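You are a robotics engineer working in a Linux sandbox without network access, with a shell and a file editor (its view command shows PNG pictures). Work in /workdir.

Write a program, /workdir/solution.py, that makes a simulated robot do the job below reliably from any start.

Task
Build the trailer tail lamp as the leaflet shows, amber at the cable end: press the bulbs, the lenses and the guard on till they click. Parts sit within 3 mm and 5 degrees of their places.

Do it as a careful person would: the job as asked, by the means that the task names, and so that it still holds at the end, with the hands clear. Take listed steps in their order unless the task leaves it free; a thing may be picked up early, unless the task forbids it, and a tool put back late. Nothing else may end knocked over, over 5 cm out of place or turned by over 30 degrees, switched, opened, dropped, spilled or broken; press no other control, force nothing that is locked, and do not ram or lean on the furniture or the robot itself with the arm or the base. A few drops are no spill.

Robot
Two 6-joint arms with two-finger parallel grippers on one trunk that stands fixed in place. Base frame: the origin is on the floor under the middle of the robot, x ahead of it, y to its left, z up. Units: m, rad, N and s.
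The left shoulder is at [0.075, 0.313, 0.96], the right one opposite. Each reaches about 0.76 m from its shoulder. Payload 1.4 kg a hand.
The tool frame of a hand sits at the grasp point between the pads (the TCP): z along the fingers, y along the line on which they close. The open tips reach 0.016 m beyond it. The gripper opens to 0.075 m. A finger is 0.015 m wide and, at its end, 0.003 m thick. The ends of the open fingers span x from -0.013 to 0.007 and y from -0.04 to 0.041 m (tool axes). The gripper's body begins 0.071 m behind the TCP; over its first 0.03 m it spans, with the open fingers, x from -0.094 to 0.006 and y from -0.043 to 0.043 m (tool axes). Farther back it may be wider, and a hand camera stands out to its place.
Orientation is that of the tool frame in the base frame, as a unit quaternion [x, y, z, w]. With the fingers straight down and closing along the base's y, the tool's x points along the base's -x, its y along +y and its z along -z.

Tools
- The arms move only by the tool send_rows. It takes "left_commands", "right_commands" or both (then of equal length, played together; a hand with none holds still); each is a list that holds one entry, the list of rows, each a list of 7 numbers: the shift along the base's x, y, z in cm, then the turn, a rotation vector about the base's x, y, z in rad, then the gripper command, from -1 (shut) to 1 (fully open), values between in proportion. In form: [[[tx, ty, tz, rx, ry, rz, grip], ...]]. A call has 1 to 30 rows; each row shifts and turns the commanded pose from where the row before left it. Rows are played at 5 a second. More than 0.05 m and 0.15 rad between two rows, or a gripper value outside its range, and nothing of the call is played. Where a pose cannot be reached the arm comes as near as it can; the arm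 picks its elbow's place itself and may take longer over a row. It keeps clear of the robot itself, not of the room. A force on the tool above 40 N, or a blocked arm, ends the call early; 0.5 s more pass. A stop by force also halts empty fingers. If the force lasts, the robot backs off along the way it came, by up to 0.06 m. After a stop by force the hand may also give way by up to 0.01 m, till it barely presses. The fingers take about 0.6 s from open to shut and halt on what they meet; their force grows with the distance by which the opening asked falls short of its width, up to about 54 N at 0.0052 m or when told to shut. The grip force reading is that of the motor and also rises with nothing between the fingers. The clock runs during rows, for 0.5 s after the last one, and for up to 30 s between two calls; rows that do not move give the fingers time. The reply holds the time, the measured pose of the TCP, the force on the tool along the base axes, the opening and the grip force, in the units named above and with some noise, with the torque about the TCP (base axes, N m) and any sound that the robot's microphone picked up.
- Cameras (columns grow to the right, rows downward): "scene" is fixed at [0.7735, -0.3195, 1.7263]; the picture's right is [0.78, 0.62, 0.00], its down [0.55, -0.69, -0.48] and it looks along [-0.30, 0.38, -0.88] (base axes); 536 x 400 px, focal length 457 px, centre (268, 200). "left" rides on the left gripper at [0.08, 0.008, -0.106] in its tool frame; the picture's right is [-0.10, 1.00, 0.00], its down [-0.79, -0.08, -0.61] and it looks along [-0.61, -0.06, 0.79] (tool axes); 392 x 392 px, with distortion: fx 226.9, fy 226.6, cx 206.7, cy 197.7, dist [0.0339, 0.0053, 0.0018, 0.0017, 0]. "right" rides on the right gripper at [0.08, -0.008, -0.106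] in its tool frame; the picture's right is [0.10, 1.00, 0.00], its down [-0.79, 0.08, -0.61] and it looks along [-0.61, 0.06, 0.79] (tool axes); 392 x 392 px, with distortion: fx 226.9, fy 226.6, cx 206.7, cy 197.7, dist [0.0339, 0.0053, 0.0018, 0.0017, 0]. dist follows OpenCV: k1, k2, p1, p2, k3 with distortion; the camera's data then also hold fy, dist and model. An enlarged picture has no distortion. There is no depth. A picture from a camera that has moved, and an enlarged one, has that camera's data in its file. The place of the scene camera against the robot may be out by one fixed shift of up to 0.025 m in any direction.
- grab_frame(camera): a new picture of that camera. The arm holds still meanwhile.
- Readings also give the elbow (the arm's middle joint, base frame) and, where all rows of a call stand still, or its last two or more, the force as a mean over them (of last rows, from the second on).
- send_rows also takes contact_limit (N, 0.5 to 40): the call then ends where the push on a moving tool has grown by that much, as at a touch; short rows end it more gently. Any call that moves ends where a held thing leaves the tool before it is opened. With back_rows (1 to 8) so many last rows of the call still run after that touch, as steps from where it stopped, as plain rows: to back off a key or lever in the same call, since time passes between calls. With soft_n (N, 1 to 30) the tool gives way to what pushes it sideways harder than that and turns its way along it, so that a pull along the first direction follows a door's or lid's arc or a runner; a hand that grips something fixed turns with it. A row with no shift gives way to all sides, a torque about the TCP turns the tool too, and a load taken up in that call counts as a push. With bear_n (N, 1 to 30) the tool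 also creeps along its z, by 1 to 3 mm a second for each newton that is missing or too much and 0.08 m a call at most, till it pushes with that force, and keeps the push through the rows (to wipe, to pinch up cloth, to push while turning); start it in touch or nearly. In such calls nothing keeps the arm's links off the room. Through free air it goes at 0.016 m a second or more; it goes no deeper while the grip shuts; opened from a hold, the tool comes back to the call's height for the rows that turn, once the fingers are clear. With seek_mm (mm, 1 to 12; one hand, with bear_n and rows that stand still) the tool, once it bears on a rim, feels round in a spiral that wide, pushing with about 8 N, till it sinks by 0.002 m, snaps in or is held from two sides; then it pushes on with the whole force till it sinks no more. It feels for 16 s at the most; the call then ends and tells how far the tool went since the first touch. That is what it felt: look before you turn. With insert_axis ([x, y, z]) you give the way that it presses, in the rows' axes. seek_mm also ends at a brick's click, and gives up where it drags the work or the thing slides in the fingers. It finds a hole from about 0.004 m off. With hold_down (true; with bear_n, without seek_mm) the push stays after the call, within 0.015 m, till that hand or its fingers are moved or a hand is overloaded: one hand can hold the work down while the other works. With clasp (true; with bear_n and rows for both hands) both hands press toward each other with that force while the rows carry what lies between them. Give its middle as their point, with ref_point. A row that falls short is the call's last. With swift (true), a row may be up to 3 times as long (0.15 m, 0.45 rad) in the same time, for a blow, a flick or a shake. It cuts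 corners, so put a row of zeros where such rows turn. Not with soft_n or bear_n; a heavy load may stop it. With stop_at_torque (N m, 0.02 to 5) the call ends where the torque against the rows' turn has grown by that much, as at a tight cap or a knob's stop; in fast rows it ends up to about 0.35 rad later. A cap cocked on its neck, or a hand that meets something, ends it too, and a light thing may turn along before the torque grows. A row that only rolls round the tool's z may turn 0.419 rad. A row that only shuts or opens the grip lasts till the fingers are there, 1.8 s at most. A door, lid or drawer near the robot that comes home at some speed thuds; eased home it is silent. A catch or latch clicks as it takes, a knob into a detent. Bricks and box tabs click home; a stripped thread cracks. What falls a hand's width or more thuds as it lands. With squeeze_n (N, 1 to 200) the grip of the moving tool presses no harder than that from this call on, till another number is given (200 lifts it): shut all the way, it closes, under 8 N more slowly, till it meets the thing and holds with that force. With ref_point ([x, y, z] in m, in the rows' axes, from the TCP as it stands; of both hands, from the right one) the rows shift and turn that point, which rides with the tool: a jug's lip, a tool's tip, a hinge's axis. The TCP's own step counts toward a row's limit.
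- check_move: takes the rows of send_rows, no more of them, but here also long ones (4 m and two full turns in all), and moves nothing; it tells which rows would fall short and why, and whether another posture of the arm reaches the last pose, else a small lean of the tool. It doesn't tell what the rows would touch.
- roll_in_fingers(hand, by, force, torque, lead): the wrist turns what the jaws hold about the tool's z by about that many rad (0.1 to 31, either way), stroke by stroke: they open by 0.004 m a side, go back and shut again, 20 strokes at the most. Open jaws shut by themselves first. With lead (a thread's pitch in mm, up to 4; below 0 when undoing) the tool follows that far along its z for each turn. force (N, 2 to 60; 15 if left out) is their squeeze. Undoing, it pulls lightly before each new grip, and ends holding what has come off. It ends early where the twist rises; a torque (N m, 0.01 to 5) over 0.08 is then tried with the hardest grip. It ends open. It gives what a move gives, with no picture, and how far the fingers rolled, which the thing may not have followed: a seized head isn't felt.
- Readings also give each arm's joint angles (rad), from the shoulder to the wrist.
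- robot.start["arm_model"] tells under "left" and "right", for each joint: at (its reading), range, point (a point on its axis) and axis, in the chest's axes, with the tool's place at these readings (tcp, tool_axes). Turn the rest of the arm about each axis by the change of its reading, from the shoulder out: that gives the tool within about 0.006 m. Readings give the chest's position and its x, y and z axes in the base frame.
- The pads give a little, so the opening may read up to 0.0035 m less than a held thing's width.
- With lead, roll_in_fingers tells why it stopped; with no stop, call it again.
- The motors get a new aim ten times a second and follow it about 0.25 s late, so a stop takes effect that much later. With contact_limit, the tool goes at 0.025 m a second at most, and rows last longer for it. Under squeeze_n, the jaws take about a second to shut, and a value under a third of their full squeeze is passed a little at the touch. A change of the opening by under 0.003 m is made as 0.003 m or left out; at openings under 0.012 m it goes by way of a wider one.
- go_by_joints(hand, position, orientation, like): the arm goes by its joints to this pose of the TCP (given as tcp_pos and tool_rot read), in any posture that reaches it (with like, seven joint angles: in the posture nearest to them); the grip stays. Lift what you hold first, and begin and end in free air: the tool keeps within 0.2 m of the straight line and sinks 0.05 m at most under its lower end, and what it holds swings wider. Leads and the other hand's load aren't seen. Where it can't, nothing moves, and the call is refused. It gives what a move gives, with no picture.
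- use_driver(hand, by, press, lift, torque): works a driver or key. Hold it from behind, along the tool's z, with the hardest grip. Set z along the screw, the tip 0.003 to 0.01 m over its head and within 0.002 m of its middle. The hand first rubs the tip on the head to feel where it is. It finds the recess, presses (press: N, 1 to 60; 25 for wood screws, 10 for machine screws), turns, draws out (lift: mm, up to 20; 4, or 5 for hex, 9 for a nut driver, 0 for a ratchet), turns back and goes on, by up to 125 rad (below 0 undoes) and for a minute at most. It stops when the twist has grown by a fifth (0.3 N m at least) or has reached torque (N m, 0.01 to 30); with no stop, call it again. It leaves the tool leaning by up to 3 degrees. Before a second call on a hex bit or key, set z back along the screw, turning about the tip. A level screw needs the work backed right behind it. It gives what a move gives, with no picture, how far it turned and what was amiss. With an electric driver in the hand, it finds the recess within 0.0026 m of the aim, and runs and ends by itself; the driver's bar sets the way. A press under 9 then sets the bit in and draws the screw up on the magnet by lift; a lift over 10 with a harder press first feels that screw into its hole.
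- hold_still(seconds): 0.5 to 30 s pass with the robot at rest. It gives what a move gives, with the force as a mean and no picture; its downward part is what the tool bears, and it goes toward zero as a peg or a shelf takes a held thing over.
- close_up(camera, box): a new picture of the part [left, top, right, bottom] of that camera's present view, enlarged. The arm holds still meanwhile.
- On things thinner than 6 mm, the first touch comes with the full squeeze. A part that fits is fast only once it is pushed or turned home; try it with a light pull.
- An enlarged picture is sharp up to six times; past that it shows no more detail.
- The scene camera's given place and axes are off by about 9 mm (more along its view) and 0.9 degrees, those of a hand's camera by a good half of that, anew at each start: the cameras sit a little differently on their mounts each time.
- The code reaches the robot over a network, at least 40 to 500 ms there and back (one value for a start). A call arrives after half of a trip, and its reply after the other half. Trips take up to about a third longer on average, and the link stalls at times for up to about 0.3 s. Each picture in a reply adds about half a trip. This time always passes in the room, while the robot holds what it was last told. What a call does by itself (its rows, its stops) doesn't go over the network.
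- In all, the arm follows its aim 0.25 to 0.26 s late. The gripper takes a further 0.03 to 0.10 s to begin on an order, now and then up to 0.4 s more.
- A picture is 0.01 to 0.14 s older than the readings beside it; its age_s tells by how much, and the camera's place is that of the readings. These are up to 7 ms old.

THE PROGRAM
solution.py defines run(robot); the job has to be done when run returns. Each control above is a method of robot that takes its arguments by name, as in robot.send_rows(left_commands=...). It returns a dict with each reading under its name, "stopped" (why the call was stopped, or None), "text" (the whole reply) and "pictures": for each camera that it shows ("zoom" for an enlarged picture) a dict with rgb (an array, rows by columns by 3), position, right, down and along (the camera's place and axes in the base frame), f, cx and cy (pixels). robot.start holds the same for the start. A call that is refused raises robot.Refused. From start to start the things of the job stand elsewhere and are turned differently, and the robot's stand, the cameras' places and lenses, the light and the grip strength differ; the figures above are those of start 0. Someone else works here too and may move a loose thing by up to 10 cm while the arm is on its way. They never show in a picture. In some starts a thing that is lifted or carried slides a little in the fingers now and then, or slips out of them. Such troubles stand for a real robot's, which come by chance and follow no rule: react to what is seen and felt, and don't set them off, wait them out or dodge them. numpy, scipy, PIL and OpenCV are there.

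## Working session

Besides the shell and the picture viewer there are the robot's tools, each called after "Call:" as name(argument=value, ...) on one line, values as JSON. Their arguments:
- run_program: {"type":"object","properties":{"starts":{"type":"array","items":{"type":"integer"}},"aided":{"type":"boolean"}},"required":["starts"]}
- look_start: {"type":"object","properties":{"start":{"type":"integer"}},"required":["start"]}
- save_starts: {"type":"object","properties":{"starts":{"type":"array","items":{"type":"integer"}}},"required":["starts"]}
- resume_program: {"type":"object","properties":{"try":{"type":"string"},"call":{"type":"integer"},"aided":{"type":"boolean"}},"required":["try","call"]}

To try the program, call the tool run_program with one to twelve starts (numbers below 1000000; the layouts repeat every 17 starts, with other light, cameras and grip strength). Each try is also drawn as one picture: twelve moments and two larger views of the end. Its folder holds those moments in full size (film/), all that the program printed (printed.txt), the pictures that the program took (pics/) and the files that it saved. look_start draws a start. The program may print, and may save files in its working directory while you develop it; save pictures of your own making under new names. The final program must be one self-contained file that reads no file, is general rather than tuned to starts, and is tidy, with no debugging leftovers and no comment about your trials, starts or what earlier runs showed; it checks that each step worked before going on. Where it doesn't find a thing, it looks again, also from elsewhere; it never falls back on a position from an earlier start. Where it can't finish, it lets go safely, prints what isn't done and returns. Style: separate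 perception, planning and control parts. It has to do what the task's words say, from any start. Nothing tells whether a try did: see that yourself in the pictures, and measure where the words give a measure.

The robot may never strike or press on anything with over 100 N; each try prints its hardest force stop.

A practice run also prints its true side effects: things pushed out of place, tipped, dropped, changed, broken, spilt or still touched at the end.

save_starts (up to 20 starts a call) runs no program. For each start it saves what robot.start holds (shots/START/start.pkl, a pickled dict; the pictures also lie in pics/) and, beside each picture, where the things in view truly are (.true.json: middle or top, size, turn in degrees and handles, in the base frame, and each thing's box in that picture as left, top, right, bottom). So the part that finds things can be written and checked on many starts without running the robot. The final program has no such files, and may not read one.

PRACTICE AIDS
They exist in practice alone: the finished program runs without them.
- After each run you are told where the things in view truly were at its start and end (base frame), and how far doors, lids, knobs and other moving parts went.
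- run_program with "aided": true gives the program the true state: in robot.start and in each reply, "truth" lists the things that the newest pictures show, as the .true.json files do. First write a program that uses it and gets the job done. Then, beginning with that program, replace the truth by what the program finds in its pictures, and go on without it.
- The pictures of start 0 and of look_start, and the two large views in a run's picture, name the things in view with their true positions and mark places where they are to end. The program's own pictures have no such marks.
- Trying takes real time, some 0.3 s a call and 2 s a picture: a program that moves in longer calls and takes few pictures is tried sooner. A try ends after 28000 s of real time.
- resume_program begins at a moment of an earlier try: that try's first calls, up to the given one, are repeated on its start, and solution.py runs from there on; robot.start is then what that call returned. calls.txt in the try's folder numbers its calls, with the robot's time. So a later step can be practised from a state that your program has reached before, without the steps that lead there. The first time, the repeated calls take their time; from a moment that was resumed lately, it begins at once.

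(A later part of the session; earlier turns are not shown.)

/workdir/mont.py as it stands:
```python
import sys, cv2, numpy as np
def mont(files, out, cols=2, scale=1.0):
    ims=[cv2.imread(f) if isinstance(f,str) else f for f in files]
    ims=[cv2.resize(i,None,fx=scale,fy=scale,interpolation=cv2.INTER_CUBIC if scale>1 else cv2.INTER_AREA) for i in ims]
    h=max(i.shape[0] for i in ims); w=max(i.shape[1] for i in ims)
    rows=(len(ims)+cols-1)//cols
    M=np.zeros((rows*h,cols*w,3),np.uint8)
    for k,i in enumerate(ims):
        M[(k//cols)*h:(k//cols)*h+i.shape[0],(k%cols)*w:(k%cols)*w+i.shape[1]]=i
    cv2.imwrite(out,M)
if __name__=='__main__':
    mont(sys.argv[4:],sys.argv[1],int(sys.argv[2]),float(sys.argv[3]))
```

View /workdir/v/a.png

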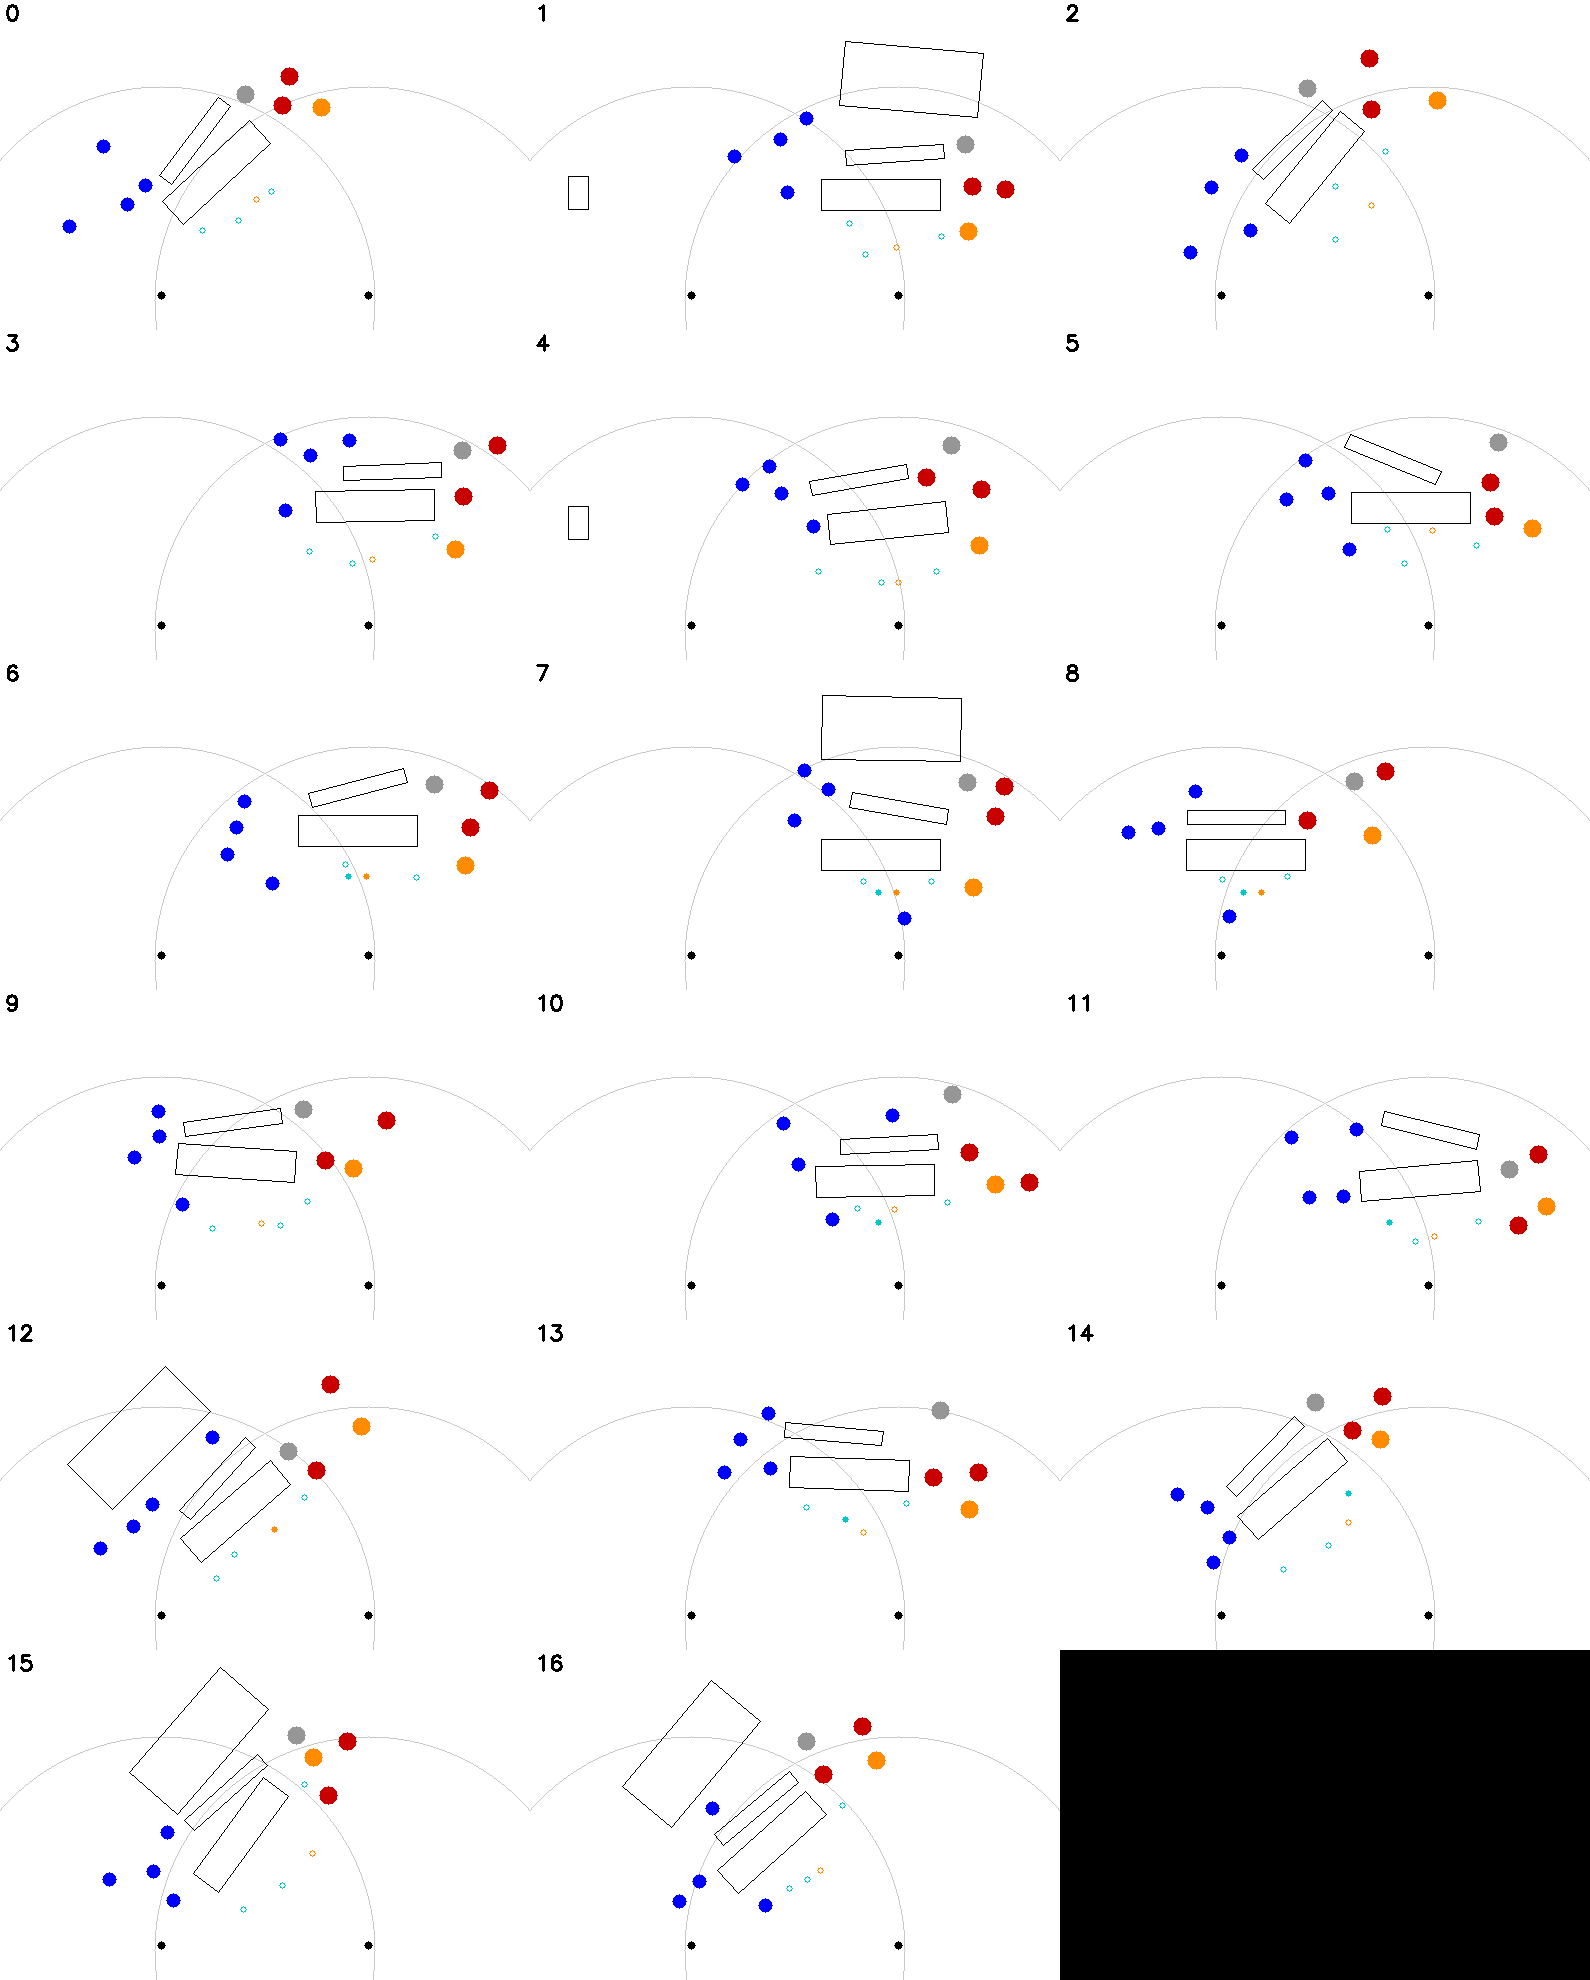

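```bash
cd /workdir; cat > solution.py <<'EOF'
import numpy as np, pickle, time, os, sys
from scipy.spatial.transform import Rotation as Rot
def show(r):
    print(r['text']); print('keys',[k for k in r.keys()], 'pics',list(r.get('pictures',{}).keys()), 'ntruth', len(r.get('truth',[]) or []))
    print('-----')
def run(robot):
    print(os.getcwd(), sys.version, [m for m in dir(robot) if not m.startswith('_')])
    s = robot.start
    r=robot.send_rows(left_commands=[[[1,-3,-1,0,0,0,1]]*10]); show(r)
    r=robot.send_rows(left_commands=[[[0,0,0,0,0,0,1]]*3]); show(r)
    r=robot.send_rows(left_commands=[[[0.1,0,0,0,0,0,1]]]); show(r)
    r=robot.send_rows(left_commands=[[[0.1,0,0,0,0,0,1]]]); show(r)
    r=robot.grab_frame(camera='left'); show(r)
    r=robot.hold_still(seconds=0.5); show(r)
    r=robot.check_move(left_commands=[[[30,0,-10,0,0,0,1]]]); show(r)
    r=robot.check_move(left_commands=[[[-25,0,0,0,0,0,1]]]); show(r)
    r=robot.go_by_joints(hand='left',position=[0.42,0.17,0.87],orientation=[0,1,0,0]); show(r)
    r=robot.grab_frame(camera='left'); show(r)
    r=robot.close_up(camera='left',box=[130,100,290,260]); show(r)
    r=robot.grab_frame(camera='scene'); show(r)
    r=robot.send_rows(left_commands=[[[0,0,0,0,0,0,-1]]]); show(r)
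    r=robot.grab_frame(camera='left'); show(r)
    r=robot.close_up(camera='left',box=[160,150,260,250]); show(r)
EOF
```

```text
(no output)
```

Call:
run_program(starts=[0], aided=true)

```text
start 0: the program ran to its end; ended at 9 s after 15 calls; force stops 0; side effects: none; picture: runs/003_start0/film.png
truly, at the start (base frame, m): tail lamp housing middle [0.447, 0.146, 0.757], turned -47.0 degrees; reflector middle [0.525, 0.489, 0.751], turned -58.0 degrees; reflector middle [0.284, 0.591, 0.751], turned 8.0 degrees; reflector middle [0.408, 0.361, 0.751], turned 56.0 degrees; reflector middle [0.35, 0.416, 0.751], turned 67.0 degrees; amber bulb middle [0.365, 0.027, 0.75], turned 163.0 degrees; amber lens middle [0.645, -0.171, 0.763], turned -83.0 degrees; clear bulb middle [0.271, 0.19, 0.75], turned -65.0 degrees; red lens middle [0.739, -0.074, 0.763], turned 46.0 degrees; clear bulb middle [0.389, -0.02, 0.75], turned -113.0 degrees; red lens middle [0.65, -0.053, 0.763], turned -137.0 degrees; clear bulb middle [0.303, 0.08, 0.75], turned 131.0 degrees; white lens middle [0.682, 0.059, 0.763], turned -64.0 degrees; stone guard middle [0.542, 0.213, 0.771], turned 143.0 degrees
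truly, at the end (base frame, m): tail lamp housing middle [0.447, 0.146, 0.757], turned -47.0 degrees; reflector middle [0.525, 0.489, 0.751], turned -58.0 degrees; reflector middle [0.284, 0.591, 0.751], turned 8.0 degrees; reflector middle [0.408, 0.361, 0.751], turned 56.0 degrees; reflector middle [0.35, 0.416, 0.751], turned 67.0 degrees; amber bulb middle [0.365, 0.027, 0.75], turned 163.0 degrees; amber lens middle [0.645, -0.171, 0.763], turned -83.0 degrees; clear bulb middle [0.271, 0.19, 0.75], turned -65.0 degrees; red lens middle [0.739, -0.074, 0.763], turned 46.0 degrees; clear bulb middle [0.389, -0.02, 0.75], turned -113.0 degrees; red lens middle [0.65, -0.053, 0.763], turned -137.0 degrees; clear bulb middle [0.303, 0.08, 0.75], turned 131.0 degrees; white lens middle [0.682, 0.059, 0.763], turned -64.0 degrees; stone guard middle [0.542, 0.213, 0.771], turned 143.0 degrees; leaflet middle [0.747, 0.329, 0.873], turned -31.0 degrees
.223]
chest position: [0.0001, -0.0001, 0.96]
chest axes: [[1.0, 0.0, 0.0], [0.0, 1.0, 0.0], [0.0, 0.0, 1.0]]
keys ['stopped', 'text', 'time_s', 'left_tcp_pos', 'left_tool_rot', 'left_contact_force', 'left_wrist_torque', 'left_width', 'left_grip_force', 'left_joint angles', 'left_elbow', 'right_tcp_pos', 'right_tool_rot', 'right_contact_force', 'right_wrist_torque', 'right_width', 'right_grip_force', 'right_joint angles', 'right_elbow', 'chest position', 'chest axes', 'truth', 'pictures'] pics [] ntruth 15
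-----
taken
keys ['stopped', 'text', 'taken', 'truth', 'pictures'] pics ['left'] ntruth 15
-----
2.46 times; it has an f, cx and cy of its own
keys ['stopped', 'text', '2.46 times; it has an f, cx and cy of its own', 'truth', 'pictures'] pics ['zoom'] ntruth 15
-----
taken
keys ['stopped', 'text', 'taken', 'truth', 'pictures'] pics ['scene'] ntruth 15
-----
time_s: 9.2
left_tcp_pos: [0.4189, 0.1674, 0.8724]
left_tool_rot: [-0.001, 1.0, -0.003, 0.003]
left_contact_force: [-5.0, 0.9, -1.0]
left_mean force: [-6.4, 1.35, -0.64]
left_wrist_torque: [-0.05, -0.02, 0.02]
left_width: 0.0
left_grip_force: 41.2
left_joint angles: [0.316, 0.639, 0.0, 1.408, 1.089, 1.566, 0.318]
left_elbow: [0.229, 0.2451, 1.1719]
right_tcp_pos: [0.2846, -0.4259, 0.9584]
right_tool_rot: [0.001, 1.0, -0.003, -0.003]
right_contact_force: [0.3, 0.2, 0.1]
right_mean force: [0.34, 0.05, 0.18]
right_wrist_torque: [-0.01, -0.02, 0.02]
right_width: 0.0749
right_grip_force: 0.1
right_joint angles: [-0.435, 0.101, 0.0, 1.806, 1.237, 1.58, -0.431]
right_elbow: [0.1019, -0.3202, 1.223]
left joints allow a turn about the tool's z of: [2.443, -1.745]
chest position: [0.0001, -0.0001, 0.96]
chest axes: [[1.0, 0.0, 0.0], [0.0, 1.0, 0.0], [0.0, 0.0, 1.0]]
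keys ['stopped', 'text', 'time_s', 'left_tcp_pos', 'left_tool_rot', 'left_contact_force', 'left_mean force', 'left_wrist_torque', 'left_width', 'left_grip_force', 'left_joint angles', 'left_elbow', 'right_tcp_pos', 'right_tool_rot', 'right_contact_force', 'right_mean force', 'right_wrist_torque', 'right_width', 'right_grip_force', 'right_joint angles', 'right_elbow', "left joints allow a turn about the tool's z of", 'chest position', 'chest axes', 'truth', 'pictures'] pics [] ntruth 15
-----
taken
keys ['stopped', 'text', 'taken', 'truth', 'pictures'] pics ['left'] ntruth 15
-----
3.92 times; it has an f, cx and cy of its own
keys ['stopped', 'text', '3.92 times; it has an f, cx and cy of its own', 'truth', 'pictures'] pics ['zoom'] ntruth 15
-----
```

```bash
cd /workdir; grep -v "^right\|^chest\|^keys" runs/003_start0/printed.txt | head -120; cat runs/003_start0/calls.txt; ls runs/003_start0/pics; python3 mont.py v/a.png 3 1.3 runs/003_start0/pics/0{05,10,11,12,14,15}*.png 2>/dev/null || python3 mont.py v/a.png 3 1.3 runs/003_start0/pics/00[1-9]*.png
```

```text
/workdir/runs/003_start0 3.13.15 (main, Aug  5 2026, 12:25:43) [GCC 15.3.0] ['Refused', 'start']
time_s: 2.6
left_tcp_pos: [0.3274, 0.194, 0.9204]
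left_tool_rot: [0.0, 1.0, 0.0, -0.004]
left_contact_force: [-5.8, 3.4, -1.8]
left_wrist_torque: [-0.08, 0.09, -0.08]
left_width: 0.0749
left_grip_force: 0.1
left_joint angles: [0.326, 0.248, 0.0, 1.787, 1.115, 1.567, 0.326]
left_elbow: [0.14, 0.2729, 1.2161]
left joints allow a turn about the tool's z of: [2.443, -1.745]
-----
time_s: 3.8
left_tcp_pos: [0.3275, 0.1939, 0.9204]
left_tool_rot: [0.0, 1.0, -0.001, -0.003]
left_contact_force: [-3.4, 2.0, -0.9]
left_mean force: [-4.04, 2.39, -1.21]
left_wrist_torque: [-0.07, 0.04, -0.05]
left_width: 0.0749
left_grip_force: 0.0
left_joint angles: [0.326, 0.248, 0.0, 1.787, 1.115, 1.567, 0.326]
left_elbow: [0.14, 0.2729, 1.2161]
left joints allow a turn about the tool's z of: [2.443, -1.745]
-----
time_s: 4.5
left_tcp_pos: [0.3294, 0.193, 0.919]
left_tool_rot: [0.0, 1.0, 0.0, -0.004]
left_contact_force: [-3.1, 1.1, -0.4]
left_wrist_torque: [-0.04, 0.08, -0.04]
left_width: 0.0749
left_grip_force: 0.1
left_joint angles: [0.326, 0.258, 0.0, 1.778, 1.114, 1.567, 0.326]
left_elbow: [0.1431, 0.272, 1.215]
left joints allow a turn about the tool's z of: [2.443, -1.745]
-----
time_s: 5.3
left_tcp_pos: [0.3301, 0.1929, 0.9181]
left_tool_rot: [0.0, 1.0, 0.0, -0.004]
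left_contact_force: [-2.6, 1.3, -1.3]
left_wrist_torque: [-0.05, 0.05, -0.07]
left_width: 0.0749
left_grip_force: 0.0
left_joint angles: [0.326, 0.262, 0.0, 1.777, 1.11, 1.567, 0.326]
left_elbow: [0.1439, 0.2722, 1.2152]
left joints allow a turn about the tool's z of: [2.443, -1.745]
-----
taken
-----
time_s: 6.5
left_tcp_pos: [0.3301, 0.1929, 0.9181]
left_tool_rot: [0.0, 1.0, 0.0, -0.004]
left_contact_force: [-3.2, 2.1, -0.7]
left_mean force: [-3.23, 1.76, -0.65]
left_wrist_torque: [-0.07, 0.07, -0.05]
left_width: 0.0749
left_grip_force: 0.1
left_joint angles: [0.326, 0.262, 0.0, 1.777, 1.112, 1.567, 0.326]
left_elbow: [0.1431, 0.2721, 1.2149]
-----
left hand would fall short: row 1 (row 1: joint 4 at its end (1 is at the shoulder); short by 0.12 m and 0.0 rad; no clear posture reaches the last pose from here; it does with the tool turned by [0.0, -0.524, 0.0] rad about the base axes)
-----
left hand would fall short: row 1 (row 1: the arm would meet the robot's body; short by 0.029 m and 0.0 rad; no clear posture reaches the last pose from here; it does with the tool turned by [0.262, 0.0, 0.0] rad about the base axes)
-----
time_s: 7.7
left_tcp_pos: [0.4177, 0.167, 0.872]
left_tool_rot: [0.0, 1.0, -0.003, 0.002]
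left_contact_force: [-9.3, 1.1, -1.8]
left_wrist_torque: [-0.02, -0.03, 0.06]
left_width: 0.0749
left_grip_force: 0.1
left_joint angles: [0.318, 0.637, 0.0, 1.414, 1.087, 1.566, 0.318]
left_elbow: [0.2281, 0.2448, 1.1719]
-----
taken
-----
2.46 times; it has an f, cx and cy of its own
-----
taken
-----
time_s: 9.2
left_tcp_pos: [0.4189, 0.1674, 0.8724]
left_tool_rot: [-0.001, 1.0, -0.003, 0.003]
left_contact_force: [-5.0, 0.9, -1.0]
left_mean force: [-6.4, 1.35, -0.64]
left_wrist_torque: [-0.05, -0.02, 0.02]
left_width: 0.0
left_grip_force: 41.2
left_joint angles: [0.316, 0.639, 0.0, 1.408, 1.089, 1.566, 0.318]
left_elbow: [0.229, 0.2451, 1.1719]
left joints allow a turn about the tool's z of: [2.443, -1.745]
-----
taken
-----
3.92 times; it has an f, cx and cy of its own
-----
1 2.6 s send_rows
2 3.8 s send_rows
3 4.5 s send_rows
4 5.3 s send_rows
5 5.4 s grab_frame
6 6.5 s hold_still
7 6.6 s check_move
8 6.6 s check_move
9 7.7 s go_by_joints
10 7.7 s grab_frame
11 7.9 s close_up
12 8.0 s grab_frame
13 9.2 s send_rows
14 9.3 s grab_frame
15 9.4 s close_up
000_left.json
000_left.png
000_right.json
000_right.png
000_scene.json
000_scene.png
006_left.json
006_left.png
011_left.json
011_left.png
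012_zoom.json
012_zoom.png
013_scene.json
013_scene.png
015_left.json
015_left.png
016_zoom.json
016_zoom.png
```

View /workdir/v/a.png

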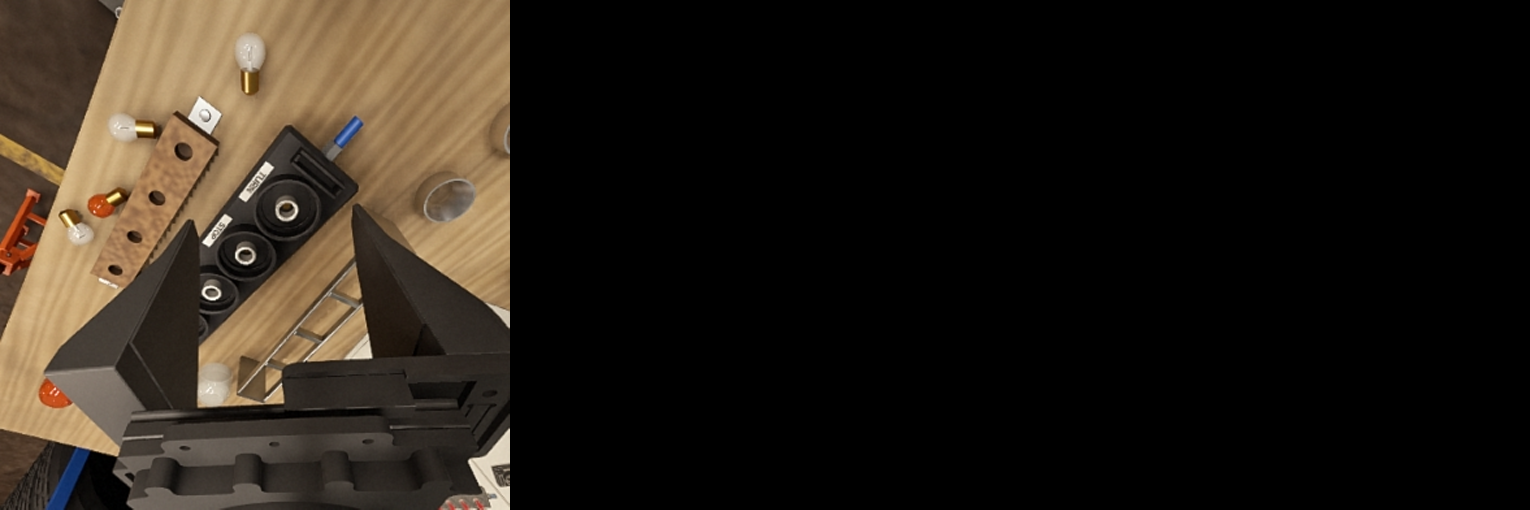

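```bash
cd /workdir; P=runs/003_start0/pics; python3 mont.py v/a.png 3 1.3 $P/011_left.png $P/012_zoom.png $P/015_left.png $P/016_zoom.png $P/013_scene.png; cat $P/011_left.json; echo; cat $P/012_zoom.json; echo; cat $P/016_zoom.json; ls runs/003_start0/
```

```text
{"position": [0.3378, 0.1764, 0.9784], "right": [0.0974, 0.9953, -0.0063], "down": [0.7851, -0.073, 0.615], "along": [0.6117, -0.0649, -0.7885], "f": 226.9, "cx": 206.7, "cy": 197.7, "fy": 226.6, "dist": [0.0339, 0.0053, 0.0018, 0.0017, 0], "model": "radial", "age_s": 0.04}
{"position": [0.3378, 0.1764, 0.9784], "right": [0.0973, 0.9953, -0.0061], "down": [0.7849, -0.0731, 0.6153], "along": [0.6119, -0.0647, -0.7883], "f": 557.6, "cx": 188.3, "cy": 239.3, "age_s": 0.037}
{"position": [0.3387, 0.1765, 0.9788], "right": [0.0965, 0.9954, -0.0058], "down": [0.7844, -0.0724, 0.616], "along": [0.6127, -0.064, -0.7877], "f": 889.5, "cx": 183.2, "cy": 187.1, "age_s": 0.038}calls.txt
film
film.png
pics
printed.txt
solution.py
```

View /workdir/v/a.png

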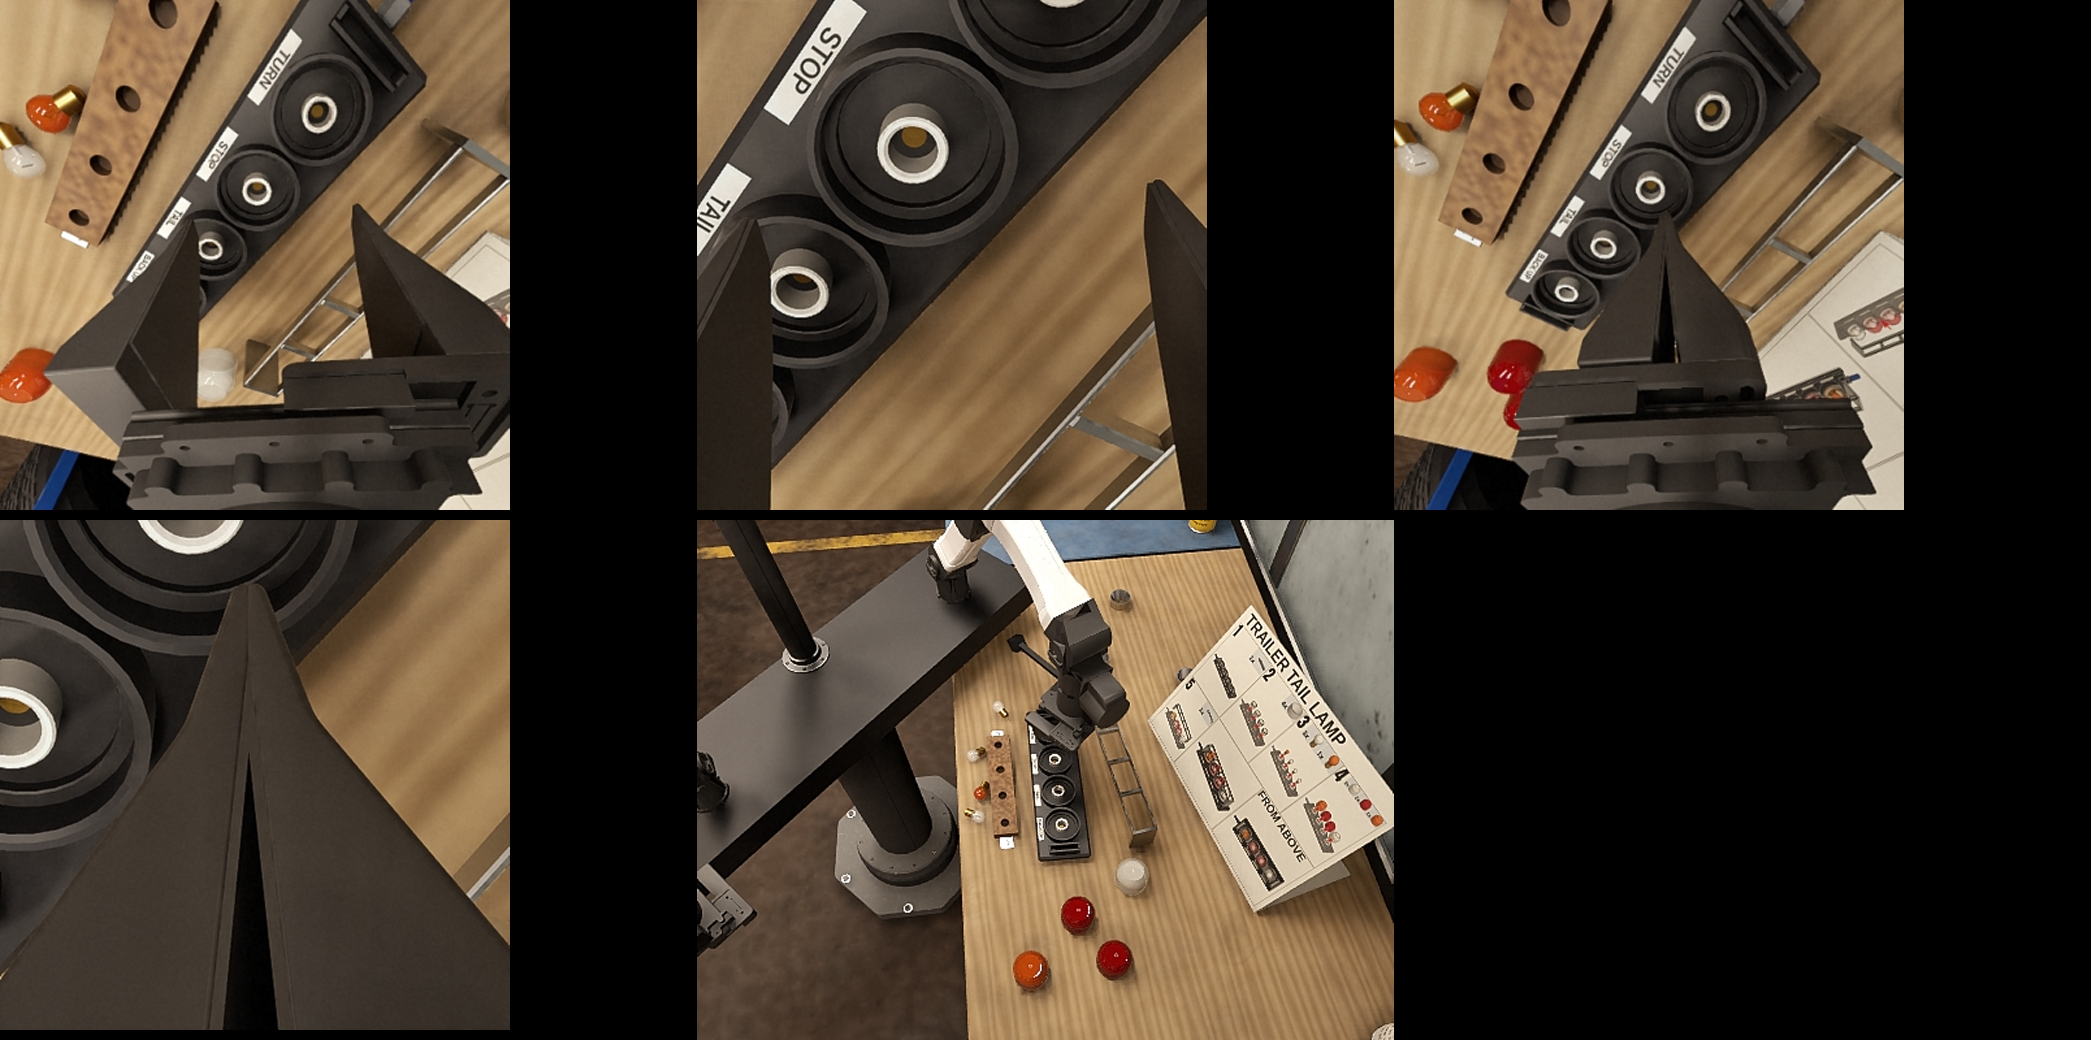

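View /workdir/runs/003_start0/film.png

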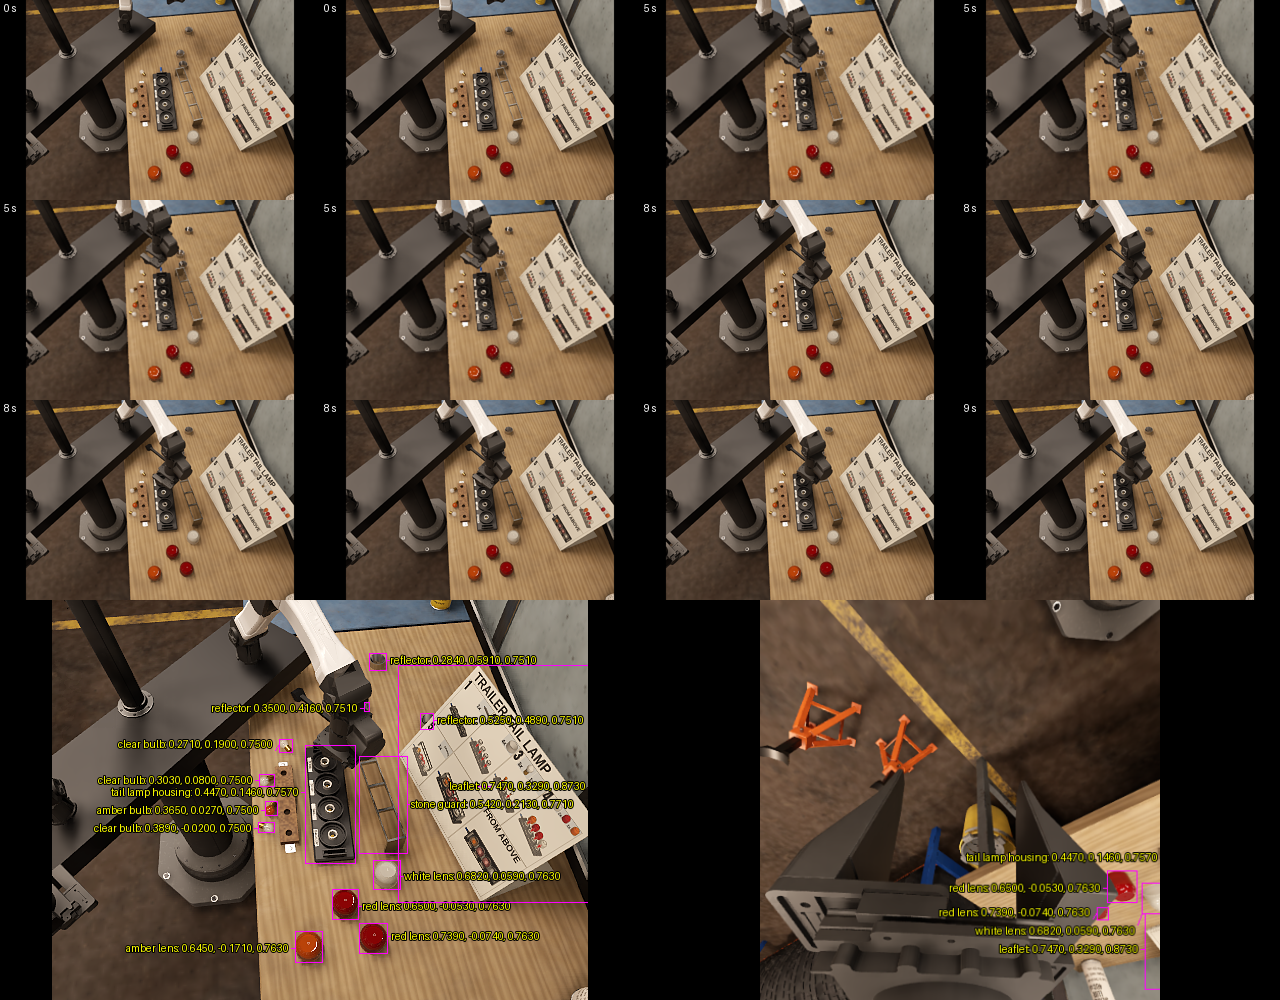

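```bash
cd /workdir; df -h . | tail -1; free -g | head -2; python3 -c "import torch" ; python3 -c "import sklearn"; python3 -c "import matplotlib"; python3 -c "import numba"; which gcc; mkdir -p dev; cat > dev/kin0.py <<'EOF'
import pickle,numpy as np,json
np.set_printoptions(precision=4,suppress=True,linewidth=160)
for s in (0,3,9):
  st=pickle.load(open(f'/workdir/shots/{s}/start.pkl','rb'))
  for side in ('left','right'):
    m=st['arm_model'][side]; P=np.array(m['point']);A=np.array(m['axis']);q=np.array(m['at']);tcp=np.array(m['tcp']);R=np.array(m['tool_axes'])
    rad=P[1]-P[0];rad[2]=0
    # W: intersection of axes 6,7
    t=np.linalg.lstsq(np.c_[A[5],-A[6]],P[6]-P[5],rcond=None)[0];W=P[5]+t[0]*A[5]
    f=P[4]-P[3];u=P[3]-P[1]; e=np.cross(A[1],[0,0,1])
    d=W-P[4]
    print(side,'r',np.linalg.norm(rad),'L1',np.linalg.norm(u),'L2',np.linalg.norm(f),'L3',np.linalg.norm(d),'tool',R@(tcp-W), R.T@(tcp-W),'a1',np.arctan2(u@e,u[2])-q[1],'a2',np.arctan2(f@e,f[2])-q[1]-q[3],'a3',np.arctan2(d@e,d[2])%(2*np.pi)-q[1]-q[3]-q[4], 'az',np.arctan2(e[1],e[0]),q[0],'lat',d@A[1])
for s in range(17):
    T={}
    for c in ('scene','left','right'):
        for x in json.load(open(f'/workdir/shots/{s}/pics/000_{c}.true.json'))['things']:
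            T[(x['name'],tuple(x['centre']))]=x
    D=lambda p:'%d/%d'%tuple(100*np.hypot(p[0]-.06,p[1]-y) for y in (.3,-.3))
    out={}
    for x in T.values():
        k=x['name'].split()[-1]
        if k=='housing':
            a=np.radians(x['yaw']);u=np.array([np.cos(a),np.sin(a)])
            out['sock']=[D(np.array(x['centre'][:2])+u*(0.016+t*0.066)) for t in (-1.5,-.5,.5,1.5)]
        elif k in('lens','bulb','reflector','guard'): out.setdefault(k[:4],[]).append(D(x['centre']))
    print(s,' | '.join(k+' '+' '.join(v) for k,v in out.items()))
EOF
python3 dev/kin0.py
```

```text
/dev/vda        252G  1.4G   80G   2% /
               total        used        free      shared  buff/cache   available
Mem:               3           0           3           0           0           3
left r 0.020056171120131572 L1 0.2640000189393933 L2 0.25222309569109647 L3 0.07399460846316874 tool [ 0.044  -0.      0.1663] [ 0.0443 -0.      0.1662] a1 -0.0002871645737097389 a2 -0.24019839040581736 a3 -0.0003228250997147075 az 0.7192345151216678 -0.71925 lat 2.149000000002523e-05
right r 0.019954197553397144 L1 0.2640407923030076 L2 0.25225269076860213 L3 0.07405431853272763 tool [0.044  0.     0.1663] [0.0464 0.     0.1656] a1 0.00010747957582457612 a2 -0.24002022542544243 a3 0.00012262859467093712 az -0.43488725363939534 -0.43476 lat 3.442999999996546e-05
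left r 0.020020489504505135 L1 0.26400142045072406 L2 0.25221629606351764 L3 0.07397837684306595 tool [0.0441 0.0001 0.1663] [0.0455 0.0001 0.1659] a1 -6.877433209373507e-05 a2 -0.2403702486371445 a3 -0.0010299542219278646 az -0.9309351291279793 0.93096 lat 8.832979245412988e-06
right r 0.019967223141939404 L1 0.26401744260559756 L2 0.2522627994770533 L3 0.07404263088962175 tool [ 0.044  -0.0001  0.1663] [ 0.0422 -0.0001  0.1668] a1 -3.7829943217299045e-05 a2 -0.2403805502222971 a3 0.00015097163988686546 az -0.3589813567542577 -0.35901 lat -3.8439999999994794e-05
left r 0.019967223141939404 L1 0.26406620382017837 L2 0.2522017248156721 L3 0.07406841859057461 tool [ 0.0441 -0.      0.1663] [ 0.0452 -0.      0.166 ] a1 0.0001258352218823644 a2 -0.24015175460063065 a3 -0.0009292341265754178 az -0.35777584369863963 0.35779 lat 3.0940000000013815e-05
right r 0.019960210419732553 L1 0.26399492419362913 L2 0.252226525171323 L3 0.07395546570342422 tool [0.044  0.0001 0.1663] [0.045  0.0001 0.166 ] a1 0.00011839293297724596 a2 -0.24018892396504077 a3 7.733603666237876e-05 az 0.5013579724100796 0.50143 lat -6.378000000001202e-05
0 sock 34/60 40/59 46/58 52/58 | refl 50/91 36/91 35/74 31/77 | bulb 40/44 23/53 45/43 32/45 | lens 75/59 77/71 68/63 66/71 | guar 48/70
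1 sock 57/34 63/32 68/32 74/32 | refl 64/61 45/65 42/45 54/59 | bulb 62/16 51/26 76/23 53/16 | lens 85/30 99/47 90/41 94/51 | guar 74/44
2 sock 40/51 46/51 53/53 59/55 | refl 44/70 22/56 34/72 18/72 | bulb 52/32 37/32 66/46 47/43 | lens 88/60 85/75 72/60 68/73 | guar 52/62
3 sock 66/37 72/37 78/38 83/40 | refl 51/43 79/57 67/63 68/55 | bulb 66/21 49/29 86/35 59/20 | lens 91/37 114/68 98/50 105/62 | guar 83/48
4 sock 59/33 65/32 71/33 77/34 | refl 46/63 47/39 48/53 54/62 | bulb 63/14 41/29 75/22 58/15 | lens 89/36 96/50 83/47 95/58 | guar 67/46
5 sock 60/38 65/37 71/37 76/37 | refl 43/57 51/50 56/62 44/33 | bulb 69/30 57/32 80/30 57/20 | lens 97/45 91/49 88/40 100/61 | guar 72/52
6 sock 63/40 68/39 74/39 79/40 | refl 53/60 36/52 45/55 39/36 | bulb 65/25 61/29 80/29 60/25 | lens 95/42 110/63 100/51 97/57 | guar 78/52
7 sock 57/34 63/32 68/32 74/32 | refl 64/13 51/52 66/63 65/55 | bulb 64/20 56/25 75/26 58/21 | lens 87/32 107/62 100/53 98/58 | guar 76/46
8 sock 32/70 32/64 33/58 36/53 | refl 13/60 44/89 52/86 48/97 | bulb 23/53 24/65 31/48 21/58 | lens 58/40 74/58 48/55 66/58 | guar 43/71
9 sock 41/61 43/55 46/51 50/46 | refl 26/60 54/82 41/80 46/77 | bulb 35/37 23/49 50/31 39/32 | lens 67/36 84/51 62/41 68/57 | guar 54/64
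10 sock 56/35 62/33 67/33 73/33 | refl 79/52 46/28 49/47 56/60 | bulb 64/24 54/27 80/31 58/21 | lens 96/44 106/52 92/47 97/61 | guar 73/44
11 sock 59/33 65/32 71/33 77/35 | refl 45/37 50/61 37/44 62/52 | bulb 65/16 53/22 79/26 59/15 | lens 100/45 103/53 90/34 93/44 | guar 78/48
12 sock 31/52 37/51 43/50 50/50 | refl 29/82 35/73 57/71 29/75 | bulb 42/38 19/46 56/41 28/43 | lens 83/58 87/72 64/47 63/55 | guar 45/61
13 sock 58/49 62/46 67/44 72/43 | refl 66/73 45/68 51/59 56/71 | bulb 57/28 47/43 72/35 54/33 | lens 89/40 96/51 83/44 97/64 | guar 70/59
14 sock 37/57 43/56 49/56 55/56 | refl 40/83 25/63 34/73 17/66 | bulb 47/37 23/45 53/44 38/36 | lens 71/56 82/68 68/61 71/73 | guar 51/69
15 sock 49/52 43/51 36/50 30/50 | refl 35/69 15/59 27/79 24/68 | bulb 53/33 26/38 65/53 40/31 | lens 73/60 83/63 67/48 76/68 | guar 51/63
16 sock 31/50 38/49 44/48 51/49 | refl 25/41 43/69 15/66 20/62 | bulb 44/32 33/36 62/46 39/33 | lens 79/57 84/68 65/57 71/68 | guar 46/59Traceback (most recent call last):
  File "<string>", line 1, in <module>
    import torch
ModuleNotFoundError: No module named 'torch'
Traceback (most recent call last):
  File "<string>", line 1, in <module>
    import sklearn
ModuleNotFoundError: No module named 'sklearn'
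Traceback (most recent call last):
  File "<string>", line 1, in <module>
    import matplotlib
ModuleNotFoundError: No module named 'matplotlib'
Traceback (most recent call last):
  File "<string>", line 1, in <module>
    import numba
ModuleNotFoundError: No module named 'numba'
which: no gcc in (/usr/local/sbin:/usr/local/bin:/usr/sbin:/usr/bin:/sbin:/bin)
```

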